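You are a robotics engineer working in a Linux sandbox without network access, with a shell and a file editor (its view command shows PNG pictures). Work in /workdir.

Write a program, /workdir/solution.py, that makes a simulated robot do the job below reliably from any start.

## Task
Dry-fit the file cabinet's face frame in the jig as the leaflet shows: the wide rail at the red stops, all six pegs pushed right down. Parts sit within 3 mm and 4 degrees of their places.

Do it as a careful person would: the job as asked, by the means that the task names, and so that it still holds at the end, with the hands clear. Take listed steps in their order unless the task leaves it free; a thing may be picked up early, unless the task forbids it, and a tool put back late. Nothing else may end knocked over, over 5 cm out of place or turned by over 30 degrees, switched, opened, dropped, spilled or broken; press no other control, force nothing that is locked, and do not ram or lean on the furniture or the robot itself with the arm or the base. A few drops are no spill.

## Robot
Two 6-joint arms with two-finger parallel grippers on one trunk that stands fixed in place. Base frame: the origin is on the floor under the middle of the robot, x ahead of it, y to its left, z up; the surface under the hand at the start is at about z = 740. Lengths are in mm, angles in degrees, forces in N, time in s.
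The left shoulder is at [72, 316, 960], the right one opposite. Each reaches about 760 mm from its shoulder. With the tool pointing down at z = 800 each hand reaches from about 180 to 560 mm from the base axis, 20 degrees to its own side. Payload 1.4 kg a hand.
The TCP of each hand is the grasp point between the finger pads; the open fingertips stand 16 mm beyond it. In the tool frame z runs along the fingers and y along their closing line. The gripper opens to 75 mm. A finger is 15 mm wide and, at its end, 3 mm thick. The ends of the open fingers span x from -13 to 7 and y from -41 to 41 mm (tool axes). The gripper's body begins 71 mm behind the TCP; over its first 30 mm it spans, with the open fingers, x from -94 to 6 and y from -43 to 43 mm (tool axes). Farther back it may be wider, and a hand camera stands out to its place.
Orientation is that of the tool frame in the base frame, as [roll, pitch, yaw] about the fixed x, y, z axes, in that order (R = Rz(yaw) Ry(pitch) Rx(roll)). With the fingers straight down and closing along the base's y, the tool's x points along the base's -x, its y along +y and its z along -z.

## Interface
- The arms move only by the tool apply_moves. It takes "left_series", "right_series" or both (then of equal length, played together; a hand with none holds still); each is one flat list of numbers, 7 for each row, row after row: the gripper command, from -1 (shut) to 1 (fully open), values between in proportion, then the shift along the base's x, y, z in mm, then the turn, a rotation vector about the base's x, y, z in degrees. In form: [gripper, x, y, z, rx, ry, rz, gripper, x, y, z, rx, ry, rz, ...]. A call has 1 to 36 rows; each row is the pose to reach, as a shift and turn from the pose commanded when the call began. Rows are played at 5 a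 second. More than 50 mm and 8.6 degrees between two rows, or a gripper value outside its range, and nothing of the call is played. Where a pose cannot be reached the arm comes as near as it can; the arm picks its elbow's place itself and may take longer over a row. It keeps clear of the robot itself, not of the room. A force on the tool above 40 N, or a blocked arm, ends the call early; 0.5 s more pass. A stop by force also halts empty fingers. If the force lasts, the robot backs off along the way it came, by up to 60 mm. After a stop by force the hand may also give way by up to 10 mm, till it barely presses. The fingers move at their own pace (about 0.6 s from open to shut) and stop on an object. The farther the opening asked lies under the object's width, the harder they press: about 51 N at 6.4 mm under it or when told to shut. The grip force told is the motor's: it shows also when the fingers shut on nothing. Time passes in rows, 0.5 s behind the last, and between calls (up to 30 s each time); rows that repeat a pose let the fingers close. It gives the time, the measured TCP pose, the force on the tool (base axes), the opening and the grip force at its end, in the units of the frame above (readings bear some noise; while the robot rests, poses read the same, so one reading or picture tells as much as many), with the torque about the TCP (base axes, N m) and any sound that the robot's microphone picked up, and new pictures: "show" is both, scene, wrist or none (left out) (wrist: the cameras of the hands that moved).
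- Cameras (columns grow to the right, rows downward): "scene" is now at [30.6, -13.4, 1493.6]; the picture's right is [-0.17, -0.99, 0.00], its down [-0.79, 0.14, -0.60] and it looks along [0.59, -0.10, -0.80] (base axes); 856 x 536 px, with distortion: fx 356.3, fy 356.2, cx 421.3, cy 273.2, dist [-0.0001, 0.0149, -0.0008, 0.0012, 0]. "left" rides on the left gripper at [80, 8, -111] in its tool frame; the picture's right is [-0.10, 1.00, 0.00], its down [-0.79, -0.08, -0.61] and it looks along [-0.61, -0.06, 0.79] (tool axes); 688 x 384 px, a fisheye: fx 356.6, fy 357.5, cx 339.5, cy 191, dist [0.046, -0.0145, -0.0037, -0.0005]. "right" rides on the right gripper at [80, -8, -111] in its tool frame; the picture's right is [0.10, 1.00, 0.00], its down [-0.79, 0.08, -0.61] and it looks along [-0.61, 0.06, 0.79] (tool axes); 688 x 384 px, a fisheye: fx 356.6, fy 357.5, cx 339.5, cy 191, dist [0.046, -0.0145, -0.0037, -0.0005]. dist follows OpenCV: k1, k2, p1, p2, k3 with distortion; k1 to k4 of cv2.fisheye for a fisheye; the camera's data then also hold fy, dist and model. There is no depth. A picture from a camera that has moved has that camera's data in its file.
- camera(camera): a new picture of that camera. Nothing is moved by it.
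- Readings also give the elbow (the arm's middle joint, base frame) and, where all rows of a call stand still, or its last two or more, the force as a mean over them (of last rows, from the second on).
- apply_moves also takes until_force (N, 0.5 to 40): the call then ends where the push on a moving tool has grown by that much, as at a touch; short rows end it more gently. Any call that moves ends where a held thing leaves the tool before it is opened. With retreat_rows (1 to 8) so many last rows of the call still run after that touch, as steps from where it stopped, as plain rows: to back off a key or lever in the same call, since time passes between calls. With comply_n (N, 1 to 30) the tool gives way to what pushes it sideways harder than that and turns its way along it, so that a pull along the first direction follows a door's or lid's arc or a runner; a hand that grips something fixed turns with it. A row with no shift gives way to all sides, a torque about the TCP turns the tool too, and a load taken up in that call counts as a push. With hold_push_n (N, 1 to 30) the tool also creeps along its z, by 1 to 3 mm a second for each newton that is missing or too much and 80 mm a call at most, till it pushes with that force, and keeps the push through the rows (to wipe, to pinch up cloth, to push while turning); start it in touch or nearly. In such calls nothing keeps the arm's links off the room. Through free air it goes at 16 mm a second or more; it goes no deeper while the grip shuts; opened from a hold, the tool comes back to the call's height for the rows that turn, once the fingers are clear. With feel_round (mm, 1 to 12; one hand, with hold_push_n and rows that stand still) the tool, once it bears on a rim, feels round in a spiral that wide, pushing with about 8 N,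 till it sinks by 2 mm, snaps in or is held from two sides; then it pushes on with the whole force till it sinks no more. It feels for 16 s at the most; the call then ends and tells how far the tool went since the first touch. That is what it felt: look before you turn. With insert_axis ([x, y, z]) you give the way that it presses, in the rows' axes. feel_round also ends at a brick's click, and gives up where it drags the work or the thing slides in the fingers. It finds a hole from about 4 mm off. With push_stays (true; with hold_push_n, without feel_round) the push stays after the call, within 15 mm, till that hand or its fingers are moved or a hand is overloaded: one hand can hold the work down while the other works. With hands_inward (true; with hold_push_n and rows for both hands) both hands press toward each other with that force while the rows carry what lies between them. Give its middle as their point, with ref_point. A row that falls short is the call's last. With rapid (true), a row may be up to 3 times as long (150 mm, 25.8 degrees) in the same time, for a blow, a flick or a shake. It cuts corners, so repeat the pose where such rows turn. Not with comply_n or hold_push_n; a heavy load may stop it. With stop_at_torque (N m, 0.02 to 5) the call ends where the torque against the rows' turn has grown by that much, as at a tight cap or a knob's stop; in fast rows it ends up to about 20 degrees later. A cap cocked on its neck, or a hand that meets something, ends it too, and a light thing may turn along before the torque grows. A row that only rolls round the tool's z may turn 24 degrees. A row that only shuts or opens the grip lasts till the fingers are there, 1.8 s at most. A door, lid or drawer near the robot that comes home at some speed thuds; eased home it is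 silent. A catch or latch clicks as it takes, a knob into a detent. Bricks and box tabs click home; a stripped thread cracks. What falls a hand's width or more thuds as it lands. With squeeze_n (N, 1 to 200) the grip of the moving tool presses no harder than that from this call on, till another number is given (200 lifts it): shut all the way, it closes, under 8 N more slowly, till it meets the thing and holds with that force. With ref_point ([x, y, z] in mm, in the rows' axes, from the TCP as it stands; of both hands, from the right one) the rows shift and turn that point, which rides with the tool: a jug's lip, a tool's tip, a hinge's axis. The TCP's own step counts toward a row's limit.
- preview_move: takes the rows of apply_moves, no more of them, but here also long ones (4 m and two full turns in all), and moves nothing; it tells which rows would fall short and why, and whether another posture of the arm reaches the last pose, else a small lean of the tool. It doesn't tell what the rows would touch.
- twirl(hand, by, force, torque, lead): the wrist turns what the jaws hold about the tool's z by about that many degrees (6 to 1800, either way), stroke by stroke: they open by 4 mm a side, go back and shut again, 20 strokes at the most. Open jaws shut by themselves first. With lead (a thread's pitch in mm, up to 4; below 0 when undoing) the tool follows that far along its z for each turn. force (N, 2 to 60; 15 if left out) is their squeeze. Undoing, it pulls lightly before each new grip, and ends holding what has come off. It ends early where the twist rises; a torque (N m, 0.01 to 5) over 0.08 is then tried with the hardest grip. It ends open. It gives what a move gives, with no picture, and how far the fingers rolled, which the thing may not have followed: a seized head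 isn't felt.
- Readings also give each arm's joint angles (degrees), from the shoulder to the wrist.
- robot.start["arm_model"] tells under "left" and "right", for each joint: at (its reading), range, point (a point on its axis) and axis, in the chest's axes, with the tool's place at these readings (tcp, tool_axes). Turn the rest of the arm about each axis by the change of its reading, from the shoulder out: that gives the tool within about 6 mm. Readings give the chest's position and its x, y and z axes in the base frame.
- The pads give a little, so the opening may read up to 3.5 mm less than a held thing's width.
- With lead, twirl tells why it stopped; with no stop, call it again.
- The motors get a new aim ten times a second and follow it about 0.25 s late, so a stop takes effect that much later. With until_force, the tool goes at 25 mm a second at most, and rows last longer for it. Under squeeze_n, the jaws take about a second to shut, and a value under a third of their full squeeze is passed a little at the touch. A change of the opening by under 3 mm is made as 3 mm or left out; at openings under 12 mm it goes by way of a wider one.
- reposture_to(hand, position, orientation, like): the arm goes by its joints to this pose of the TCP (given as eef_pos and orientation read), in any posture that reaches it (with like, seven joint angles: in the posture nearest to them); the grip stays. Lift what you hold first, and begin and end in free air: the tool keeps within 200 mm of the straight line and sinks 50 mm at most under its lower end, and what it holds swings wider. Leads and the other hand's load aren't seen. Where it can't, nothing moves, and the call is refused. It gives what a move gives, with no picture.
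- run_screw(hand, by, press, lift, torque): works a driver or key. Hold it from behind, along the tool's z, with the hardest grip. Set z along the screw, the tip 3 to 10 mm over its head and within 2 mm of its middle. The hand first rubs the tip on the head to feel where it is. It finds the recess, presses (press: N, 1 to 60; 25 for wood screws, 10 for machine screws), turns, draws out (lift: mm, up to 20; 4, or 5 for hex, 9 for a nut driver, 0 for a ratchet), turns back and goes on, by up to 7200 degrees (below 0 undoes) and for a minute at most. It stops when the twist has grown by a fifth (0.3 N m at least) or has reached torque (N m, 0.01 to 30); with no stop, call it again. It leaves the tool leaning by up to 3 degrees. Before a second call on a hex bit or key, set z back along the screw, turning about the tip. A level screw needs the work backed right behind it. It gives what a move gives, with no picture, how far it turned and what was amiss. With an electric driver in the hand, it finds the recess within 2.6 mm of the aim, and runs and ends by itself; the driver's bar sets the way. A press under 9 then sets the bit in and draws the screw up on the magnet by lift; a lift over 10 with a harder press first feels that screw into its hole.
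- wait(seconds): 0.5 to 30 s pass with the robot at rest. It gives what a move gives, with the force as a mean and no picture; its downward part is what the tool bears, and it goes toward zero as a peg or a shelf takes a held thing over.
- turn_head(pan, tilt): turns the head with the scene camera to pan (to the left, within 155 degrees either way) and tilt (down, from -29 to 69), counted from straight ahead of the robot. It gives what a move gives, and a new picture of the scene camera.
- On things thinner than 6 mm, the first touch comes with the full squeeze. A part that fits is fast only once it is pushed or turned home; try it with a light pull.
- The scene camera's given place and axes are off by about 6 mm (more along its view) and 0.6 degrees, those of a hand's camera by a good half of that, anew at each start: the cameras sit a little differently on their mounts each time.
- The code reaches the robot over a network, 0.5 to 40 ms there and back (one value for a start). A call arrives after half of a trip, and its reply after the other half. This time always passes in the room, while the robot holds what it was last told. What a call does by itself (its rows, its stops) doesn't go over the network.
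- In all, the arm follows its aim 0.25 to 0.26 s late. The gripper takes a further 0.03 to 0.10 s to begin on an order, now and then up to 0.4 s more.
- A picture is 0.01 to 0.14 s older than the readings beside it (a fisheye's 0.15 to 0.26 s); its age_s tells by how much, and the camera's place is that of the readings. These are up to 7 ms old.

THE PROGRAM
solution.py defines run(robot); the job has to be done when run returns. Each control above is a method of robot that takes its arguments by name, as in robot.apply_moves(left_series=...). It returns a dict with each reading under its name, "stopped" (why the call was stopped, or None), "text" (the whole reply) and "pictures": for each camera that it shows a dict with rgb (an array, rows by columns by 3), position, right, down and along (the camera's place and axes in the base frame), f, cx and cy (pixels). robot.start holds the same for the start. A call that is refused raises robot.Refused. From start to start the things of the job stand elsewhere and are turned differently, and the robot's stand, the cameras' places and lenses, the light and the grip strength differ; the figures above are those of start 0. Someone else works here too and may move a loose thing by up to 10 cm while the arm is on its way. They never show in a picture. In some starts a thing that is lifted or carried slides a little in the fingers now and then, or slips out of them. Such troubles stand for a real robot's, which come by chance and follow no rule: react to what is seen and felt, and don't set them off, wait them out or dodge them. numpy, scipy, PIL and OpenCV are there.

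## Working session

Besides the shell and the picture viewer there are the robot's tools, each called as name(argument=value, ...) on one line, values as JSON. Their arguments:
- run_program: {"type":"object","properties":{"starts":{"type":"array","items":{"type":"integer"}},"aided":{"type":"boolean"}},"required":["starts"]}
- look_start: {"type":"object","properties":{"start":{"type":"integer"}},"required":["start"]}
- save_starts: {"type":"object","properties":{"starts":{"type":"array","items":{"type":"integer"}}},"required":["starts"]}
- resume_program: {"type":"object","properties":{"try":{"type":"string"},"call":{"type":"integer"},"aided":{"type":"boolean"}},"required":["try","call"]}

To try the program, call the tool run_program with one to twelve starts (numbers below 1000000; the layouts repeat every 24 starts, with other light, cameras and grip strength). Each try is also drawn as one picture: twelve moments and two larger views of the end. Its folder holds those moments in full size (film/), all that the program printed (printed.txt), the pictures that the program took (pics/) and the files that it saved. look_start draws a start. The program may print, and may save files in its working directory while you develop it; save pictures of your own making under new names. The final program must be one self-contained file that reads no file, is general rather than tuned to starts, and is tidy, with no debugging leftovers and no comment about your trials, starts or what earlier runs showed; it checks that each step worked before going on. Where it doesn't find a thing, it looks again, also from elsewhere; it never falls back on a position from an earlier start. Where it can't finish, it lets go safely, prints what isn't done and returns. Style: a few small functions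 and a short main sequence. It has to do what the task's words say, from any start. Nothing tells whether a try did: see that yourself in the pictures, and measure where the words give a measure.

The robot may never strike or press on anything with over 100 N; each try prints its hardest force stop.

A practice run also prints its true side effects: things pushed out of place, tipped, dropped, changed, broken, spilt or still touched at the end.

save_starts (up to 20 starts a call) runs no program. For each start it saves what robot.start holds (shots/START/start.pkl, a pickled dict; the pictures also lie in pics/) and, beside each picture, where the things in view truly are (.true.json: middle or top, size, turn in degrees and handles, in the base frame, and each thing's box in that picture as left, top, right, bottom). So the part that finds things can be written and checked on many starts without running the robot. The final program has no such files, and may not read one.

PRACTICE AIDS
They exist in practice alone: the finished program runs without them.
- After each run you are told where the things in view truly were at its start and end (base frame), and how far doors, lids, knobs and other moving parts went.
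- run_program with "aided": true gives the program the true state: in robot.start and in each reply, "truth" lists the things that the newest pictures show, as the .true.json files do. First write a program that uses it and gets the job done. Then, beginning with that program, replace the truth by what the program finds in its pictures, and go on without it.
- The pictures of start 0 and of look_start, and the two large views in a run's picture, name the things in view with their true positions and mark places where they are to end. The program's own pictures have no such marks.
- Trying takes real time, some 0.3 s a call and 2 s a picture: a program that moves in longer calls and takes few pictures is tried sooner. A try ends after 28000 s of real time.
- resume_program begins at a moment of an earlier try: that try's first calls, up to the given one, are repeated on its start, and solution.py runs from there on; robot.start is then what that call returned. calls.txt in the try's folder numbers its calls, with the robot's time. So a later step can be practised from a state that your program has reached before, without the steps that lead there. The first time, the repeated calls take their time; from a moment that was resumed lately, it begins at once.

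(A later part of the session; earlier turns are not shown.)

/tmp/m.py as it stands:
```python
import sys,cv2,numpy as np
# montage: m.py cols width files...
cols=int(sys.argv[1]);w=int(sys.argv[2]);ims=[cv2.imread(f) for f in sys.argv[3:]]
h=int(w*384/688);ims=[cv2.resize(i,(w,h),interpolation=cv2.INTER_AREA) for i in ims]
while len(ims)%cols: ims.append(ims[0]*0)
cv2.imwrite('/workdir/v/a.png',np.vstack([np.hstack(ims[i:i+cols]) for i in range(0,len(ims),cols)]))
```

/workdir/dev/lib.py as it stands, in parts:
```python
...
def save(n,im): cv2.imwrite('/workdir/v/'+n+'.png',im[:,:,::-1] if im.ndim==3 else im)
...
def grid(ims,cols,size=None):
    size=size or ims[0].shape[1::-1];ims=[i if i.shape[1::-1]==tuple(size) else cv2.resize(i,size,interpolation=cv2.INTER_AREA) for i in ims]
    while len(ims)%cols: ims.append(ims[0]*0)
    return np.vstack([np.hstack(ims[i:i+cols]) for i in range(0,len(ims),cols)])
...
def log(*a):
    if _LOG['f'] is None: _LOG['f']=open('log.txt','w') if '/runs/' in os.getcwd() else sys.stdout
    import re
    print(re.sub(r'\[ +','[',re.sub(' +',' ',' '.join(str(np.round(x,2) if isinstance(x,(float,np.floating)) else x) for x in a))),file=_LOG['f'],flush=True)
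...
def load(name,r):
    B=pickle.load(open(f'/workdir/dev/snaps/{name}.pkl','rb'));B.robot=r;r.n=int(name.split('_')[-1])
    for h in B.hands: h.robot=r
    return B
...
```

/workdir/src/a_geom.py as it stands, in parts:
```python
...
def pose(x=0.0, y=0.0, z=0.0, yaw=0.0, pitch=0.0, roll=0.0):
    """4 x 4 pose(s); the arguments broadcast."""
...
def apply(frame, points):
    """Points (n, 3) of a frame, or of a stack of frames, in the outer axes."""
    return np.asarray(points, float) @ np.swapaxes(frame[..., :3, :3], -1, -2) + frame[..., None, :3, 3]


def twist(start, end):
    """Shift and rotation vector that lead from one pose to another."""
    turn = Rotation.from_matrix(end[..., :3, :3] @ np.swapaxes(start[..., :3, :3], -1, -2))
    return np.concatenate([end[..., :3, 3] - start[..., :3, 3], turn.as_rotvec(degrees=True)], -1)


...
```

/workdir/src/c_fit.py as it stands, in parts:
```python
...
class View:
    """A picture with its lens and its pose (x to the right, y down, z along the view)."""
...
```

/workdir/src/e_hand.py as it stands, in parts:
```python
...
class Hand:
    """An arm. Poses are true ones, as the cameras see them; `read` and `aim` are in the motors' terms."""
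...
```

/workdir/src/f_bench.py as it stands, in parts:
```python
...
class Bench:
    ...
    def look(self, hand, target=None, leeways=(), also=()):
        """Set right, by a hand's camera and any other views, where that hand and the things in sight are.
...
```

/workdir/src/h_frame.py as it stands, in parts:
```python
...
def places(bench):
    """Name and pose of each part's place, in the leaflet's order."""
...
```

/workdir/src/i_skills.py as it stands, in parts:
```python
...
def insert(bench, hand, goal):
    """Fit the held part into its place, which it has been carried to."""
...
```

```bash
cd /workdir; ls -la --time-style=full-iso runs/019_start*/log.txt runs/019_start*/o001_0.jpg | cut -c30-110; awk '/^nudge \[-6.05/,/^nudged/' runs/019_start2/log.txt | cut -c1-140; awk '/^plan peg \[504.82/,/^TROUBLE/' runs/019_start2/log.txt | /tmp/lg | cut -c1-130
```

```text
15 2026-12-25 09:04:13.612666489 +0000 runs/019_start0/log.txt
89 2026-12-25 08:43:19.084613575 +0000 runs/019_start0/o001_0.jpg
67 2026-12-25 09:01:08.968658701 +0000 runs/019_start2/log.txt
58 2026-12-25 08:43:18.528613551 +0000 runs/019_start2/o001_0.jpg
nudge [-6.05 -6.18] [1. 0. 0.] 9.45 45 50 5 0.0
route [0.01]
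r 20 lag [-0.61 -1.13 1.38 0.17 0.36 0.37] F [-5.3 -4. 0.7] 0.0 [571. 12. 814.]
 anchors 0.86 248.74
look right [4.65 -7.12 -10.19 -1.97 1.85 -1.27] jig 0.84/42 holder 0.57/27 stile 0.90/113 wide r 0.90/46 peg 0.98/7 peg 1.00/7 peg 1.00/3 pe
 pic 18
r 2 lag [1.66 -0.24 4.08 0.12 -0.19 0.25] F [-1.3 -1.1 1.2] 0.0 [574. 13. 803.]
r 2 lag [1.64 0.13 4.08 -0.03 -0.39 0.23] F [0.2 -0.5 1.8] 0.0 [572. 13. 790.]
r 2 lag [1.01 -0.31 3.98 -0.04 -0.2 0.17] F [-0.1 -0.7 1.8] 0.0 [571. 12. 777.]
r 1 lag [0.58 -0.45 3.55 -0.12 -0.23 0.04] F [-0.5 -1. 1.6] 0.0 [571. 13. 772.]
r 1 lag [-0.62 -0.3 2.04 -0.19 -0.24 -0.06] F [-2.7 -2.1 0.8] 0.0 [574. 13. 771.]
r 1 lag [-0.02 0.87 4.58 -0.09 -0.5 -0.23] F [-3.3 -1.2 1.5] 0.0 [578. 14. 775.]
r 1 lag [-0.12 0.09 2.92 0.01 -0.46 -0.14] F [-4.1 -2.2 0.4] 0.0 [582. 12. 771.]
nudged [0.79 0.49 1.18 -0.15 0.05 0.01]
plan peg [504.82 502.09 765.97] 1.51 0 place 0 3 0.15 1.36 to [612.97 225.79 772.5 ] tool [0.77 0.28 -0.57] [0.77 0.28 -0.57]
 anchors 0.93 33.43
 target 0.95 [3.54 0.19 -0.78 0. 0. 0. ]
look left [-3.68 -0.73 14.72 -1.33 -4.86 2.35] jig 0.94/15 holder 0.87/19 peg* 0.95/24
gripped [-0.12 -0.58 0.47 -0.23 0.08 0.11] 10.6
SNAP 019_start2_407 over
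 anchors 0.68 90.56
 target 0.91 [0.94 0.28 2.15 0.18 -0.5 -0.01]
look left [-3.91 -4.71 10.62 -3.75 -4.78 2.31] jig 0.49/26 stile 0.79/40 wide r 0.99/25 peg* 0.91/24
tip [0. 0.2 0.6 0.8] [-1.2 3.29 -0. ]
 over [0.29 0.27 -0.72 0.26 0.22 -0.09]
 push [1.48 0.28 -16.75 -0.31 -0.69 0.39]
 pull [0.47 -8.79 -16.66 -0.94 -0.57 -0.96]
 up [-0.2 -9.84 -17.68 -1.16 0.02 -1.28]
 in [-2.77 -7.44 -17.26 -1.3 0.63 -0.69]
 anchors 0.73 108.45
 target 0.94 [-0.01 -0.07 0.04 0.02 -0.11 -0.01]
look left [-4. -4.36 10.56 -3.77 -4.79 2.32] jig 0.54/42 stile 0.73/40 wide r 0.96/27 peg* 0.97/24
tip [0. 0.2 0.6 0.8] [1.2 -3.29 -0. ]
 over [-0.18 -1.35 -0.58 -0.28 -0.29 -0.11]
 push [1.94 1.85 -17.4 0.03 -0.19 0.58]
 pull [-2.7 19.91 -17.7 2.37 1.14 2.7 ]
 up [-4.68 16.91 -17.63 1.56 1.47 2.65]
 in [-5.17 14.99 -17.6 1.59 2.08 1.71]
 anchors 0.73 108.29
 target 0.89 [0.4 0.14 -0.12 0.16 -0.43 0. ]
look left [-3.32 -6.27 10.25 -3.73 -4.8 2.27] jig 0.70/41 stile 0.76/41 wide r 0.92/27 peg* 0.89/24
tip [0. 0.2 0.6 0.8] [-1.2 3.29 0. ]
 over [-0.75 -0.99 1.28 -0.02 0.01 -0.19]
 push [2.43 0.8 -16.89 -0.14 -0.69 0.34]
 pull [2.56 -4.97 -16.68 -0.63 -0.61 -0.63]
 up [1.52 -11.21 -17.44 -1.36 -0.6 -1.39]
 in [-2.2 -6.94 -17.34 -1.07 0.58 -1.08]
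TROUBLE the peg would not go in call 443
```

```bash
cd /workdir; awk '/^plan peg \[504.82/,/^TROUBLE/' runs/019_start2/log.txt | grep pic; n=$(awk '/^plan peg \[504.82/,/^TROUBLE/' runs/019_start2/log.txt | grep pic | head -1 | awk '{print $2}'); python /tmp/m.py 2 900 runs/019_start2/o0${n}_0.jpg runs/019_start2/o0$((n+1))_0.jpg
```

```text
 pic 48
 pic 49
 pic 50
 pic 51
```

View /workdir/v/a.png

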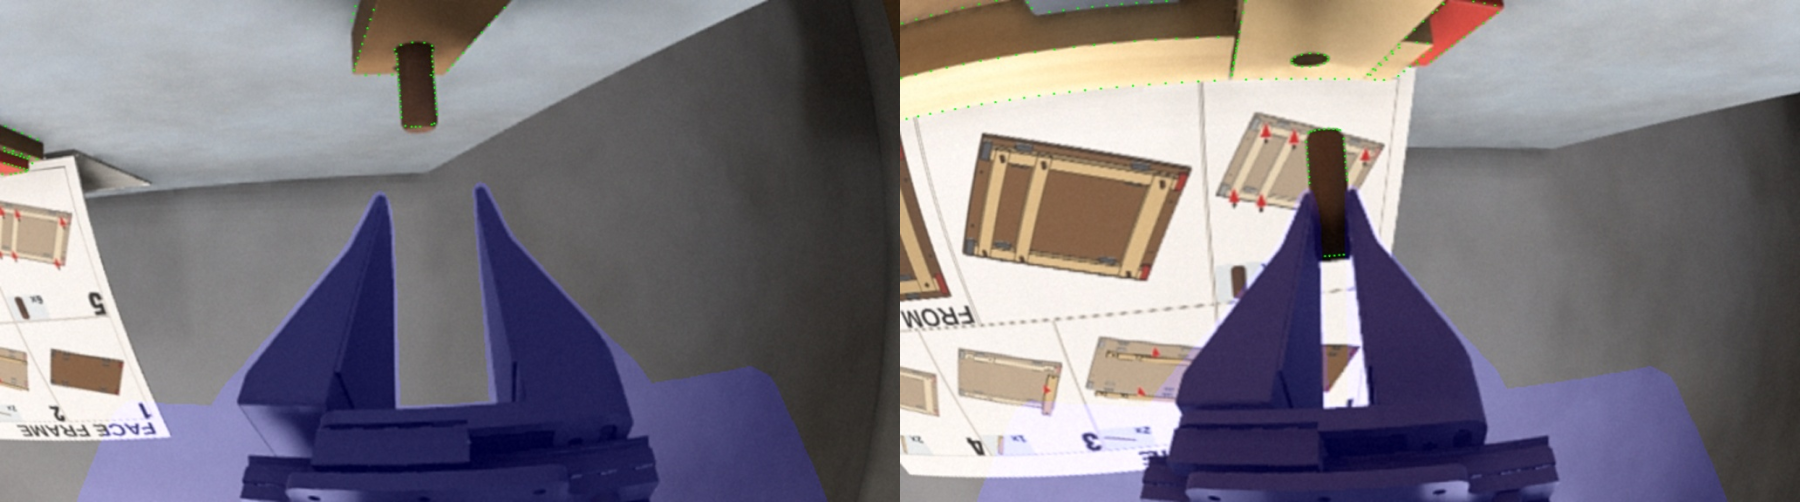

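```bash
cd /workdir; ls runs/019_start2/pics | wc -l; ls runs/019_start2/pics | sed -n '100,112p' | tr '\n' ' '; ls runs/019_start2 | grep -v jpg; ls -la dev/snaps | tail -3; df -h /workdir | tail -1; du -sh runs/019_start2; grep -c . runs/019_start2/calls.txt; grep -n camera runs/019_start2/calls.txt | sed -n '60,64p'
```

```text
254
229_scene.png 232_scene.json 232_scene.png 234_right.json 234_right.png 244_scene.json 244_scene.png 246_right.json 246_right.png 261_scene.json 261_scene.png 264_right.json 264_right.png calls.txt
film
film.png
log.txt
pics
printed.txt
solution.py
-rw-r--r-- 1 agent agent 15266056 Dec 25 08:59 019_start2_714.pkl
-rw-r--r-- 1 agent agent 15266544 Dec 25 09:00 019_start2_786.pkl
-rw-r--r-- 1 agent agent 15265167 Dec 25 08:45 019_start2_90.pkl
/dev/vda        252G  2.8G   79G   4% /
76M	runs/019_start2
806
271:271 431.1 s camera
272:272 431.4 s camera
273:273 431.9 s camera
277:277 447.0 s camera
288:288 465.1 s camera
```

```bash
cd /workdir; L=runs/019_start0/log.txt; /tmp/lg $L | awk '/call 657/,/call 756/' | grep -v -E "easiest|anchors|^look|  in sight" | cut -c1-110 | head -70; grep -B6 -A1 "TROUBLE.*not where" $L runs/019_start2/log.txt | grep -E "target|look|pic|TROUB" | cut -c1-170
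```

```text
TROUBLE the peg would not go in call 657
lowered [2.15 1.04 1.92 0.34 -0.55 0.11]
 in sight holder 0.97 52.4
 in sight stile 0.92 50.84
 in sight stile 0.83 80.05
 in sight wide rail 0.75 41.14
 in sight narrow rail 0.73 40.04
 in sight narrow rail 0.7 41.49
 peg in sight -3.36 5
 peg in sight 2.43 5
 peg in sight -4.18 5
 peg in sight -0.94 5
 peg in sight 2.23 5
 peg? [509.76 -8.49 772.49] 1.0 0.32 0.83 5.55
 peg? [101.88 641.92 745.99] 0.0 0.67 0.77 3.67
 peg? [101.75 800.96 746.01] 0.0 0.67 0.5 2.93
 peg? [104.92 786.01 746.01] 0.0 0.67 0.26 3.89
 peg? [105.14 792.06 746. ] 0.0 0.67 0.39 3.75
 peg? [105.31 807.09 746. ] 0.0 0.67 0.67 2.91
 peg? [107.86 779.91 745.99] 0.0 0.67 0.58 3.01
 peg? [108.49 798.13 746. ] 0.0 0.67 0.79 2.94
 peg? [110.91 785.97 746. ] 0.0 0.67 0.56 3.8
 peg? [111.14 792.06 746. ] 0.0 0.67 0.84 2.84
 peg? [111.33 804.08 746. ] 0.0 0.67 0.63 3.54
 peg? [114.15 777.06 746.01] 0.0 0.67 0.21 3.66
 peg? [114.14 798.02 746. ] 0.0 0.67 0.54 3.58
 peg? [116.82 767.89 745.99] 0.0 0.67 0.42 4.73
 peg? [117.22 782.95 745.98] 0.0 0.67 0.54 4.86
 peg? [119.87 773.99 746.01] 0.0 0.67 0.5 3.65
 peg? [120.22 789.04 746. ] 0.0 0.67 0.59 3.78
 peg? [122.97 686.96 746. ] 0.0 0.67 0.33 3.31
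 peg? [122.97 779.98 746. ] 0.0 0.67 0.29 2.77
 peg? [128.92 605.92 745.99] 0.0 0.67 0.22 3.6
 peg? [129.24 612.08 746. ] 0.0 0.67 0.37 3.56
 peg? [132.04 594.04 746.01] 0.0 0.67 0.18 3.79
 peg? [132.04 600.03 746. ] 0.0 0.67 0.29 3.75
 peg? [134.9 581.98 746. ] 0.0 0.67 0.11 3.74
 peg? [135. 588.03 746.01] 0.0 0.67 0.1 3.82
 peg? [137.99 573. 746. ] 0.0 0.67 0.04 3.79
 peg? [138.19 594. 745.99] 0.0 0.67 0.41 3.79
 peg? [141.03 563.94 745.99] 0.0 0.67 0.33 3.85
 peg? [141.29 579.15 746.01] 0.0 0.67 0.45 4.0
 peg? [141.24 585.07 746. ] 0.0 0.67 0.62 3.96
 peg? [144.35 573.14 746.01] 0.0 0.67 0.49 3.92
 peg? [98.99 650.93 745.99] 0.0 0.66 0.47 3.59
 peg? [104.42 635.89 746.02] 0.0 0.66 0.78 3.71
 peg? [125.97 767.96 745.99] 0.0 0.66 0.47 2.82
 peg? [165.48 567.17 746.01] 0.0 0.66 0.41 6.21
 peg? [108.03 773.99 745.99] 0.0 0.66 0.63 3.03
 peg? [119.87 692.97 746. ] 0.0 0.64 0.17 3.38
 peg? [141.01 558.01 746. ] 0.0 0.64 0.23 4.13
 peg? [96.02 660. 746. ] 0.0 0.63 0.35 3.54
 peg? [162. 573.08 746.01] 0.0 0.63 0.5 4.35
 peg? [107.41 626.82 746. ] 0.0 0.62 0.72 3.72
 peg? [101.88 641.92 745.99] 0.0 0.67 0.77 3.67
 peg? [101.75 800.96 746.01] 0.0 0.67 0.5 2.93
 peg? [104.92 786.01 746.01] 0.0 0.67 0.26 3.89
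 peg? [105.14 792.06 746. ] 0.0 0.67 0.39 3.75
 peg? [105.31 807.09 746. ] 0.0 0.67 0.67 2.91
 peg? [107.86 779.91 745.99] 0.0 0.67 0.58 3.01
 peg? [108.49 798.13 746. ] 0.0 0.67 0.79 2.94
 peg? [110.91 785.97 746. ] 0.0 0.67 0.56 3.8
 peg? [111.14 792.06 746. ] 0.0 0.67 0.84 2.84
 peg? [111.33 804.08 746. ] 0.0 0.67 0.63 3.54
 peg? [114.15 777.06 746.01] 0.0 0.67 0.21 3.66
 peg? [114.14 798.02 746. ] 0.0 0.67 0.54 3.58
 peg? [116.82 767.89 745.99] 0.0 0.67 0.42 4.73
 peg? [117.22 782.95 745.98] 0.0 0.67 0.54 4.86
 peg? [119.87 773.99 746.01] 0.0 0.67 0.5 3.65
 peg? [120.22 789.04 746. ] 0.0 0.67 0.59 3.78
runs/019_start0/log.txt- target 0.57 [0.37 -3.03 -0.06 -0. -0. -0.08]
runs/019_start0/log.txt-look right [-1.82 14.17 -4.43 0.04 1.35 -0.57] jig 0.84/253 holder 1.00/47 stile 0.83/133 stile 0.84/94 wide r 0.74/52 narrow 0.78/70 peg 1.00/4 p
runs/019_start0/log.txt- pic 28
runs/019_start0/log.txt:TROUBLE the narrow rail is not where it was call 225
runs/019_start0/log.txt- target 0.31 [-0.01 -0.02 -2.09 0. 0. 0. ]
runs/019_start0/log.txt-look right [0.63 10.95 0.91 -1.58 -0.07 0.07] jig 0.78/116 stile 0.87/25 stile 0.95/47 narrow 0.76/75 narrow 0.93/36
runs/019_start0/log.txt- pic 41
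runs/019_start0/log.txt:TROUBLE the peg is not where it was call 352
runs/019_start0/log.txt- target 0.48 [1.06 0.35 0.03 0. -0. -3.17]
runs/019_start0/log.txt-look left [-12.98 17.17 13.81 4.03 0.01 0.82] 
runs/019_start0/log.txt- pic 74
runs/019_start0/log.txt:TROUBLE the peg is not where it was call 690
runs/019_start0/log.txt- target 0.57 [-5.28 1.27 -0.11 0. -0. -0.15]
runs/019_start0/log.txt-look left [-12.19 16.85 14.59 4.07 -0.64 0.87] 
runs/019_start0/log.txt- pic 104
runs/019_start0/log.txt:TROUBLE the peg is not where it was call 864
runs/019_start2/log.txt- target 0.56 [0.13 -0.43 -2.23 0. 0. 0. ]
runs/019_start2/log.txt-look left [-3.43 -4.28 10.54 -3.88 -4.71 2.24] jig 0.92/10 stile 0.95/36 wide r 0.76/24
runs/019_start2/log.txt- pic 72
runs/019_start2/log.txt:TROUBLE the peg is not where it was call 675
```

```bash
cd /workdir; R=runs/019_start0; python /tmp/m.py 3 660 $R/o028_0.jpg $R/o028_1.jpg $R/o041_0.jpg $R/o074_0.jpg runs/019_start2/o072_0.jpg $R/o071_0.jpg
```

```text
(no output)
```

View /workdir/v/a.png

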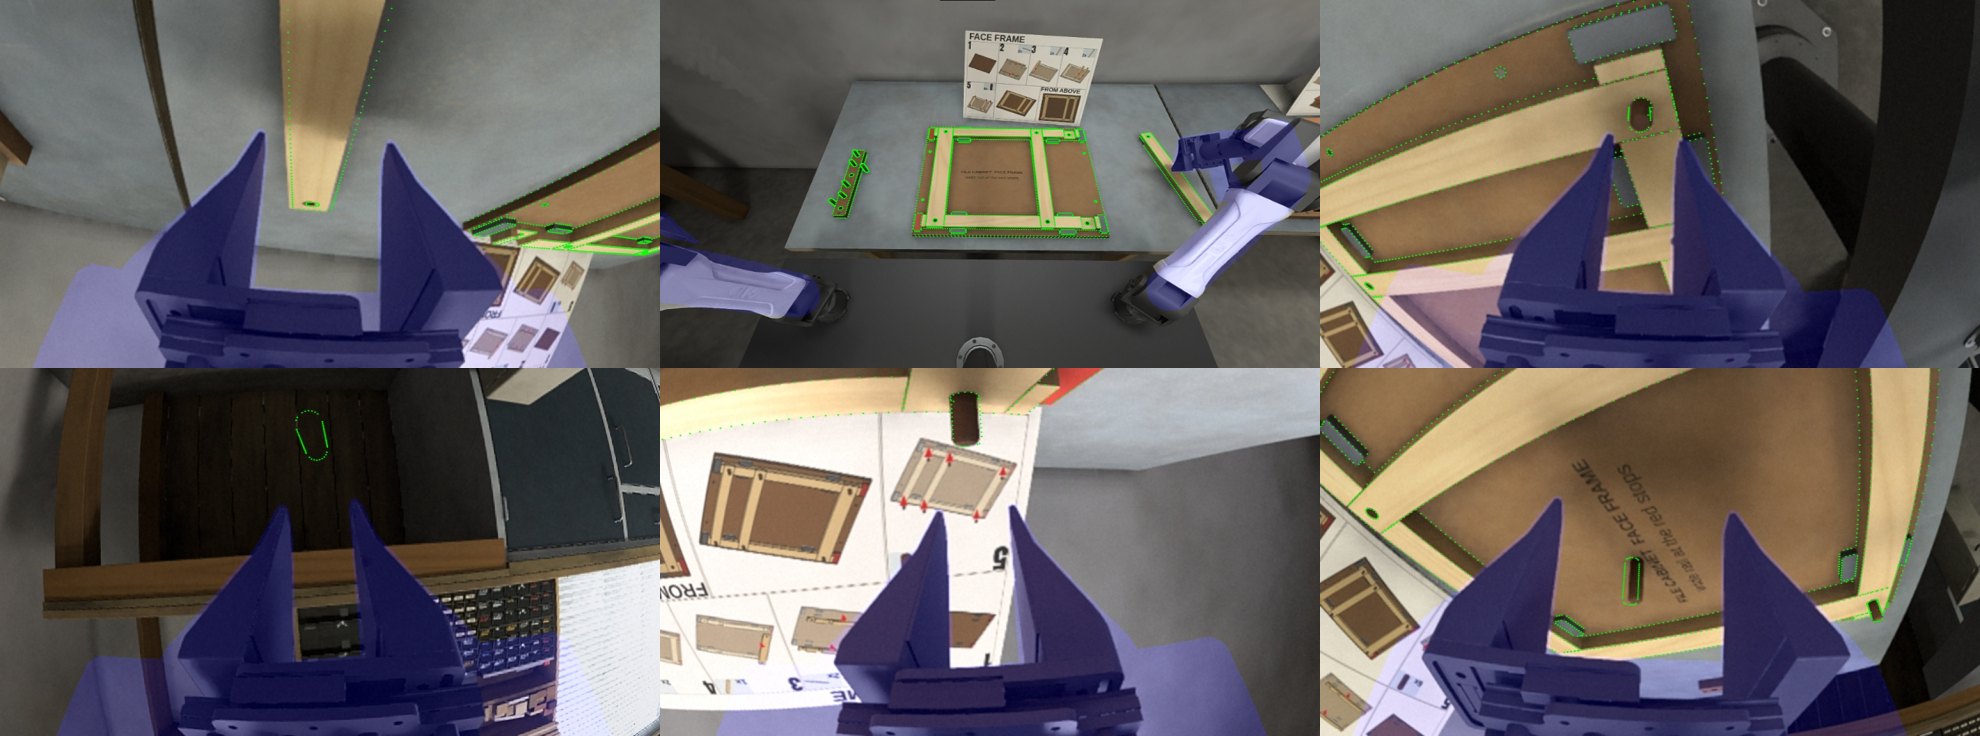

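```bash
cd /workdir; cat > /tmp/r.py <<'E'
import sys; sys.path.insert(0,'/workdir/dev')
from lib import *
import lib,json,re
lib.log=lambda *a:None
class Fake:
    def __init__(s,f): s.f=f
    def camera(s,camera):
        p=json.load(open(s.f+'.json'));p['rgb']=cv2.imread(s.f+'.png')[:,:,::-1].copy();return {'pictures':{camera:p}}
    def wait(s,seconds): return None
lib.Hand.note=lambda s,r:None
V=lib.View.__init__
def mk(pw):
    def f(s,p):
        V(s,p);r=s.rgb.astype(np.float32)+8
        if pw!=.5: s.tone=r**pw/pw/2/cv2.GaussianBlur(r,(0,0),12)**(pw-.5)
    lib.View.__init__=f
for st in (0,2):
  L=open(f'runs/019_start{st}/log.txt').read()
  for m in re.finditer(r'SNAP (\S+) over(.*?)(  ?in \[.*?\]|lowered)',L,re.S):
    name=m.group(1);n=int(name.split('_')[-1]);out=[]
    for pw in (.5,1,2.2):
        mk(pw);b=load(name,Fake(''));h=[h for h in b.hands if h.held][0]
        if h.held.name!='peg': break
        b.robot.f=f'runs/019_start{st}/pics/{n+2:03d}_{h.name}';h0=h.hold.copy();peg=h.held
        v=b.look(h,peg,[[3,.7,3,.7,3,.5]]);d=peg.pose[:3,3]-v.pose[:3,3];d/=norm(d)
        hd=np.cross(h.pose[:3,1],UP);hd*=np.sign(hd@d)
        holes=np.array([p[:3,3] for nm,p in places(b) if nm=='peg']);tip=apply(peg.pose,[(0,0,-20)])[0];e=tip-holes[norm(holes-tip,axis=1).argmin()]
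        out.append(f"{twist(h0,h.hold)[[0,2,4]]} r{norm(peg.pose[:3,3]-v.pose[:3,3]):.1f} e{e@hd:.1f}")
    if out: print(st,n,round(np.degrees(np.arccos(-h.pose[2,2]))),*out,m.group(3)[:28])
E
python /tmp/r.py
```

```text
Traceback (most recent call last):
  File "/tmp/r.py", line 25, in <module>
    v=b.look(h,peg,[[3,.7,3,.7,3,.5]]);d=peg.pose[:3,3]-v.pose[:3,3];d/=norm(d)
  File "/workdir/src/f_bench.py", line 50, in look
    view = hand.picture()
  File "/workdir/src/e_hand.py", line 71, in picture
    view = View(self.robot.camera(camera=self.name)["pictures"][self.name])
                ~~~~~~~~~~~~~~~~~^^^^^^^^^^^^^^^^^^
  File "/tmp/r.py", line 8, in camera
    p=json.load(open(s.f+'.json'));p['rgb']=cv2.imread(s.f+'.png')[:,:,::-1].copy();return {'pictures':{camera:p}}
                ~~~~^^^^^^^^^^^^^
FileNotFoundError: [Errno 2] No such file or directory: 'runs/019_start0/pics/282_left.json'
```

```bash
cd /workdir; python - <<'E'
s=open('/tmp/r.py').read()
s=s.replace("b.robot.f=f'runs/019_start{st}/pics/{n+2:03d}_{h.name}'","b.robot.f=PICS[sum(c<n for c in CAM)]")
s=s.replace("  for m in re","  PICS=sorted(f[:-5] for f in glob.glob(f'runs/019_start{st}/pics/*.json') if '/000_' not in f);CAM=[int(l.split()[0]) for l in open(f'runs/019_start{st}/calls.txt') if 'camera' in l or 'turn_head' in l];print(len(PICS),len(CAM))\n  for m in re").replace('c<n for','c<=n for')
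open('/tmp/r.py','w').write(s)
E
python /tmp/r.py
```

```text
161 161
0 280 1 [-0.35 -0.1  -0.44] r159.1 e2.0 [-0.27 -0.21 -0.28] r159.0 e1.9 [-0.11 -0.5   0.06] r158.6 e1.7  in [-1.86 -1.73 -6.59 0.48 
0 309 0 [-0.38 -0.3  -0.66] r158.0 e27.5 [-0.42 -0.33 -0.66] r158.0 e27.5 [-0.47 -0.35 -0.57] r158.0 e27.7 lowered
0 335 1 [-0.38  1.41 -1.91] r158.0 e2.8 [-0.3   1.2  -1.61] r157.8 e2.6 [-0.1   0.76 -1.07] r157.3 e2.1  in [3.16 -1.13 -6.92 -0.11 
0 374 0 [-0.41 -0.56 -0.67] r157.2 e29.1 [-0.42 -0.61 -0.57] r157.2 e29.0 [-0.43 -0.74 -0.42] r157.1 e29.0 lowered
0 400 0 [-1.68 -0.02 -1.62] r157.5 e4.7 [-1.62 -0.18 -1.35] r157.4 e4.4 [-1.43 -0.51 -0.91] r157.0 e3.8  in [1.17 -0.44 -8.29 0.15 0
0 432 55 [-1.23 -1.67  0.29] r148.1 e-4.0 [-1.03 -2.07  0.47] r147.6 e-4.5 [-0.42 -3.14  0.79] r146.4 e-6.2  in [1.71 -1.84 -4.73 -0.27 
0 464 30 [-0.4  -1.21  0.64] r151.5 e66.6 [-0.32 -1.37  0.79] r151.4 e66.4 [-0.05 -1.93  1.14] r150.7 e65.7 lowered
0 490 50 [-0.37  0.61 -0.62] r151.0 e1.2 [ 0.25 -0.67 -0.08] r149.6 e-0.5 [ 1.39 -3.01  0.95] r147.0 e-3.7  in [0.94 -6.99 -16.29 -0.85
0 557 55 [ 0.93 -2.45  1.1 ] r146.1 e-1.8 [-0.45  1.26 -0.66] r150.0 e2.8 [ 0.37 -0.59  0.21] r148.0 e0.5  in [-1.36 -1.43 -7.05 0.62 
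0 593 19 [-0.02 -0.26 -0.37] r157.2 e29.0 [-0.01 -0.23 -0.4 ] r157.2 e29.0 [-0.01 -0.11 -0.47] r157.3 e29.0 lowered
0 620 50 [-1.63  2.74 -1.48] r152.4 e3.2 [-1.02  1.52 -1.05] r151.1 e1.7 [ 0.08 -0.72 -0.2 ] r148.6 e-1.3  in [1.18 -3.85 -16.53 -0.08
0 767 55 [-1.26 -0.69 -0.33] r148.9 e0.9 [-1.14 -0.68 -0.34] r148.9 e0.8 [-0.56 -1.6   0.1 ] r147.8 e-0.4  in [-9.28 2.28 -15.19 0.24 
0 841 50 [-2.79  2.83 -1.88] r153.1 e6.4 [-2.15  1.51 -1.46] r151.7 e4.7 [-0.93 -1.06 -0.51] r148.8 e1.0  in [-1.43 -0.05 -6.96 0.51 
124 124
2 286 40 [-1.2  -0.33 -0.69] r160.6 e-2.9 [-1.16 -0.43 -0.87] r160.5 e-3.0 [-1.16 -0.54 -1.25] r160.4 e-3.3  in [0.99 0.32 -7.6 -0.7 -0.
2 318 0 [-1.09  0.23 -0.98] r156.0 e0.7 [-1.06  0.17 -0.87] r155.9 e0.7 [-0.95 -0.01 -0.68] r155.7 e0.5  in [0.22 -0.41 -3.72 0.09 -
2 351 0 [-0.83  0.09 -0.39] r156.8 e-151.7 [-0.8   0.06 -0.36] r156.8 e-151.8 [-0.71 -0.07 -0.23] r156.6 e-152.1 lowered
2 377 0 [-1.07  0.29 -1.59] r155.1 e2.9 [-1.09  0.26 -1.4 ] r155.1 e2.9 [-1.15  0.15 -0.92] r155.0 e2.8  in [1.51 -0.05 -7.1 -0.22 -
2 407 55 [-2.32 -0.48 -0.85] r148.3 e-1.0 [-2.02 -0.98 -0.75] r147.7 e-2.5 [-1.13 -2.81  0.1 ] r145.7 e-5.1  in [-2.77 -7.44 -17.26 -1.3
2 476 55 [-1.21 -0.77  0.22] r145.0 e1.0 [-0.59  0.24 -0.63] r145.6 e1.8 [-0.81 -1.72  0.4 ] r144.0 e-0.3  in [1.05 -0.16 -5.25 0.76 -
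2 509 54 [-0.64 -1.61  0.21] r147.5 e-2.3 [-0.32 -2.12  0.43] r146.9 e-3.2 [ 0.44 -3.61  0.93] r145.2 e-5.1  in [-0.88 -8.75 -17.46 -0.6
2 578 55 [-0.36 -0.53 -0.25] r147.1 e-1.8 [-0.12 -0.9  -0.26] r146.7 e-2.1 [ 0.54 -2.19  0.24] r145.3 e-3.3  in [-1.86 -7.7 -17.55 -0.73
2 643 55 [-0.2  -1.15 -0.05] r145.0 e-3.8 [ 0.12 -1.59  0.04] r144.4 e-4.4 [ 0.05 -3.95  1.01] r142.4 e-6.7  in [-0.98 -7.64 -17.23 -0.8
2 714 55 [-2.29 -0.6  -0.68] r148.1 e-1.8 [-1.83 -1.39 -0.24] r147.1 e-3.2 [-0.66 -3.82  0.8 ] r144.4 e-6.5  in [5.57 12.33 -16.89 1.14 
2 786 50 [-0.9   1.98 -1.23] r148.5 e3.4 [-0.43  1.01 -0.85] r147.4 e2.2 [ 0.56 -1.1   0.05] r145.1 e-0.3  in [-0.39 -0.11 -7.46 0.45 
```

```bash
cd /workdir; cat > /tmp/c.py <<'E'
import sys; sys.path.insert(0,'/workdir/dev')
from lib import *
ims=[]
for st,n in ((0,432),(0,490),(0,620),(2,407),(2,476),(2,786)):
  PICS=sorted(f[:-5] for f in glob.glob(f'runs/019_start{st}/pics/*.json') if '/000_' not in f);CAM=[int(l.split()[0]) for l in open(f'runs/019_start{st}/calls.txt') if 'camera' in l or 'turn_head' in l]
  f=PICS[sum(c<=n for c in CAM)];im=cv2.imread(f+'.png')[:,:,::-1];x=328 if 'left' in f else 356
  ims.append(cv2.resize(im[25:215,x-32:x+32],None,fx=5,fy=5,interpolation=cv2.INTER_CUBIC))
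save('a',grid(ims,6))
E
python /tmp/c.py
```

```text
(no output)
```

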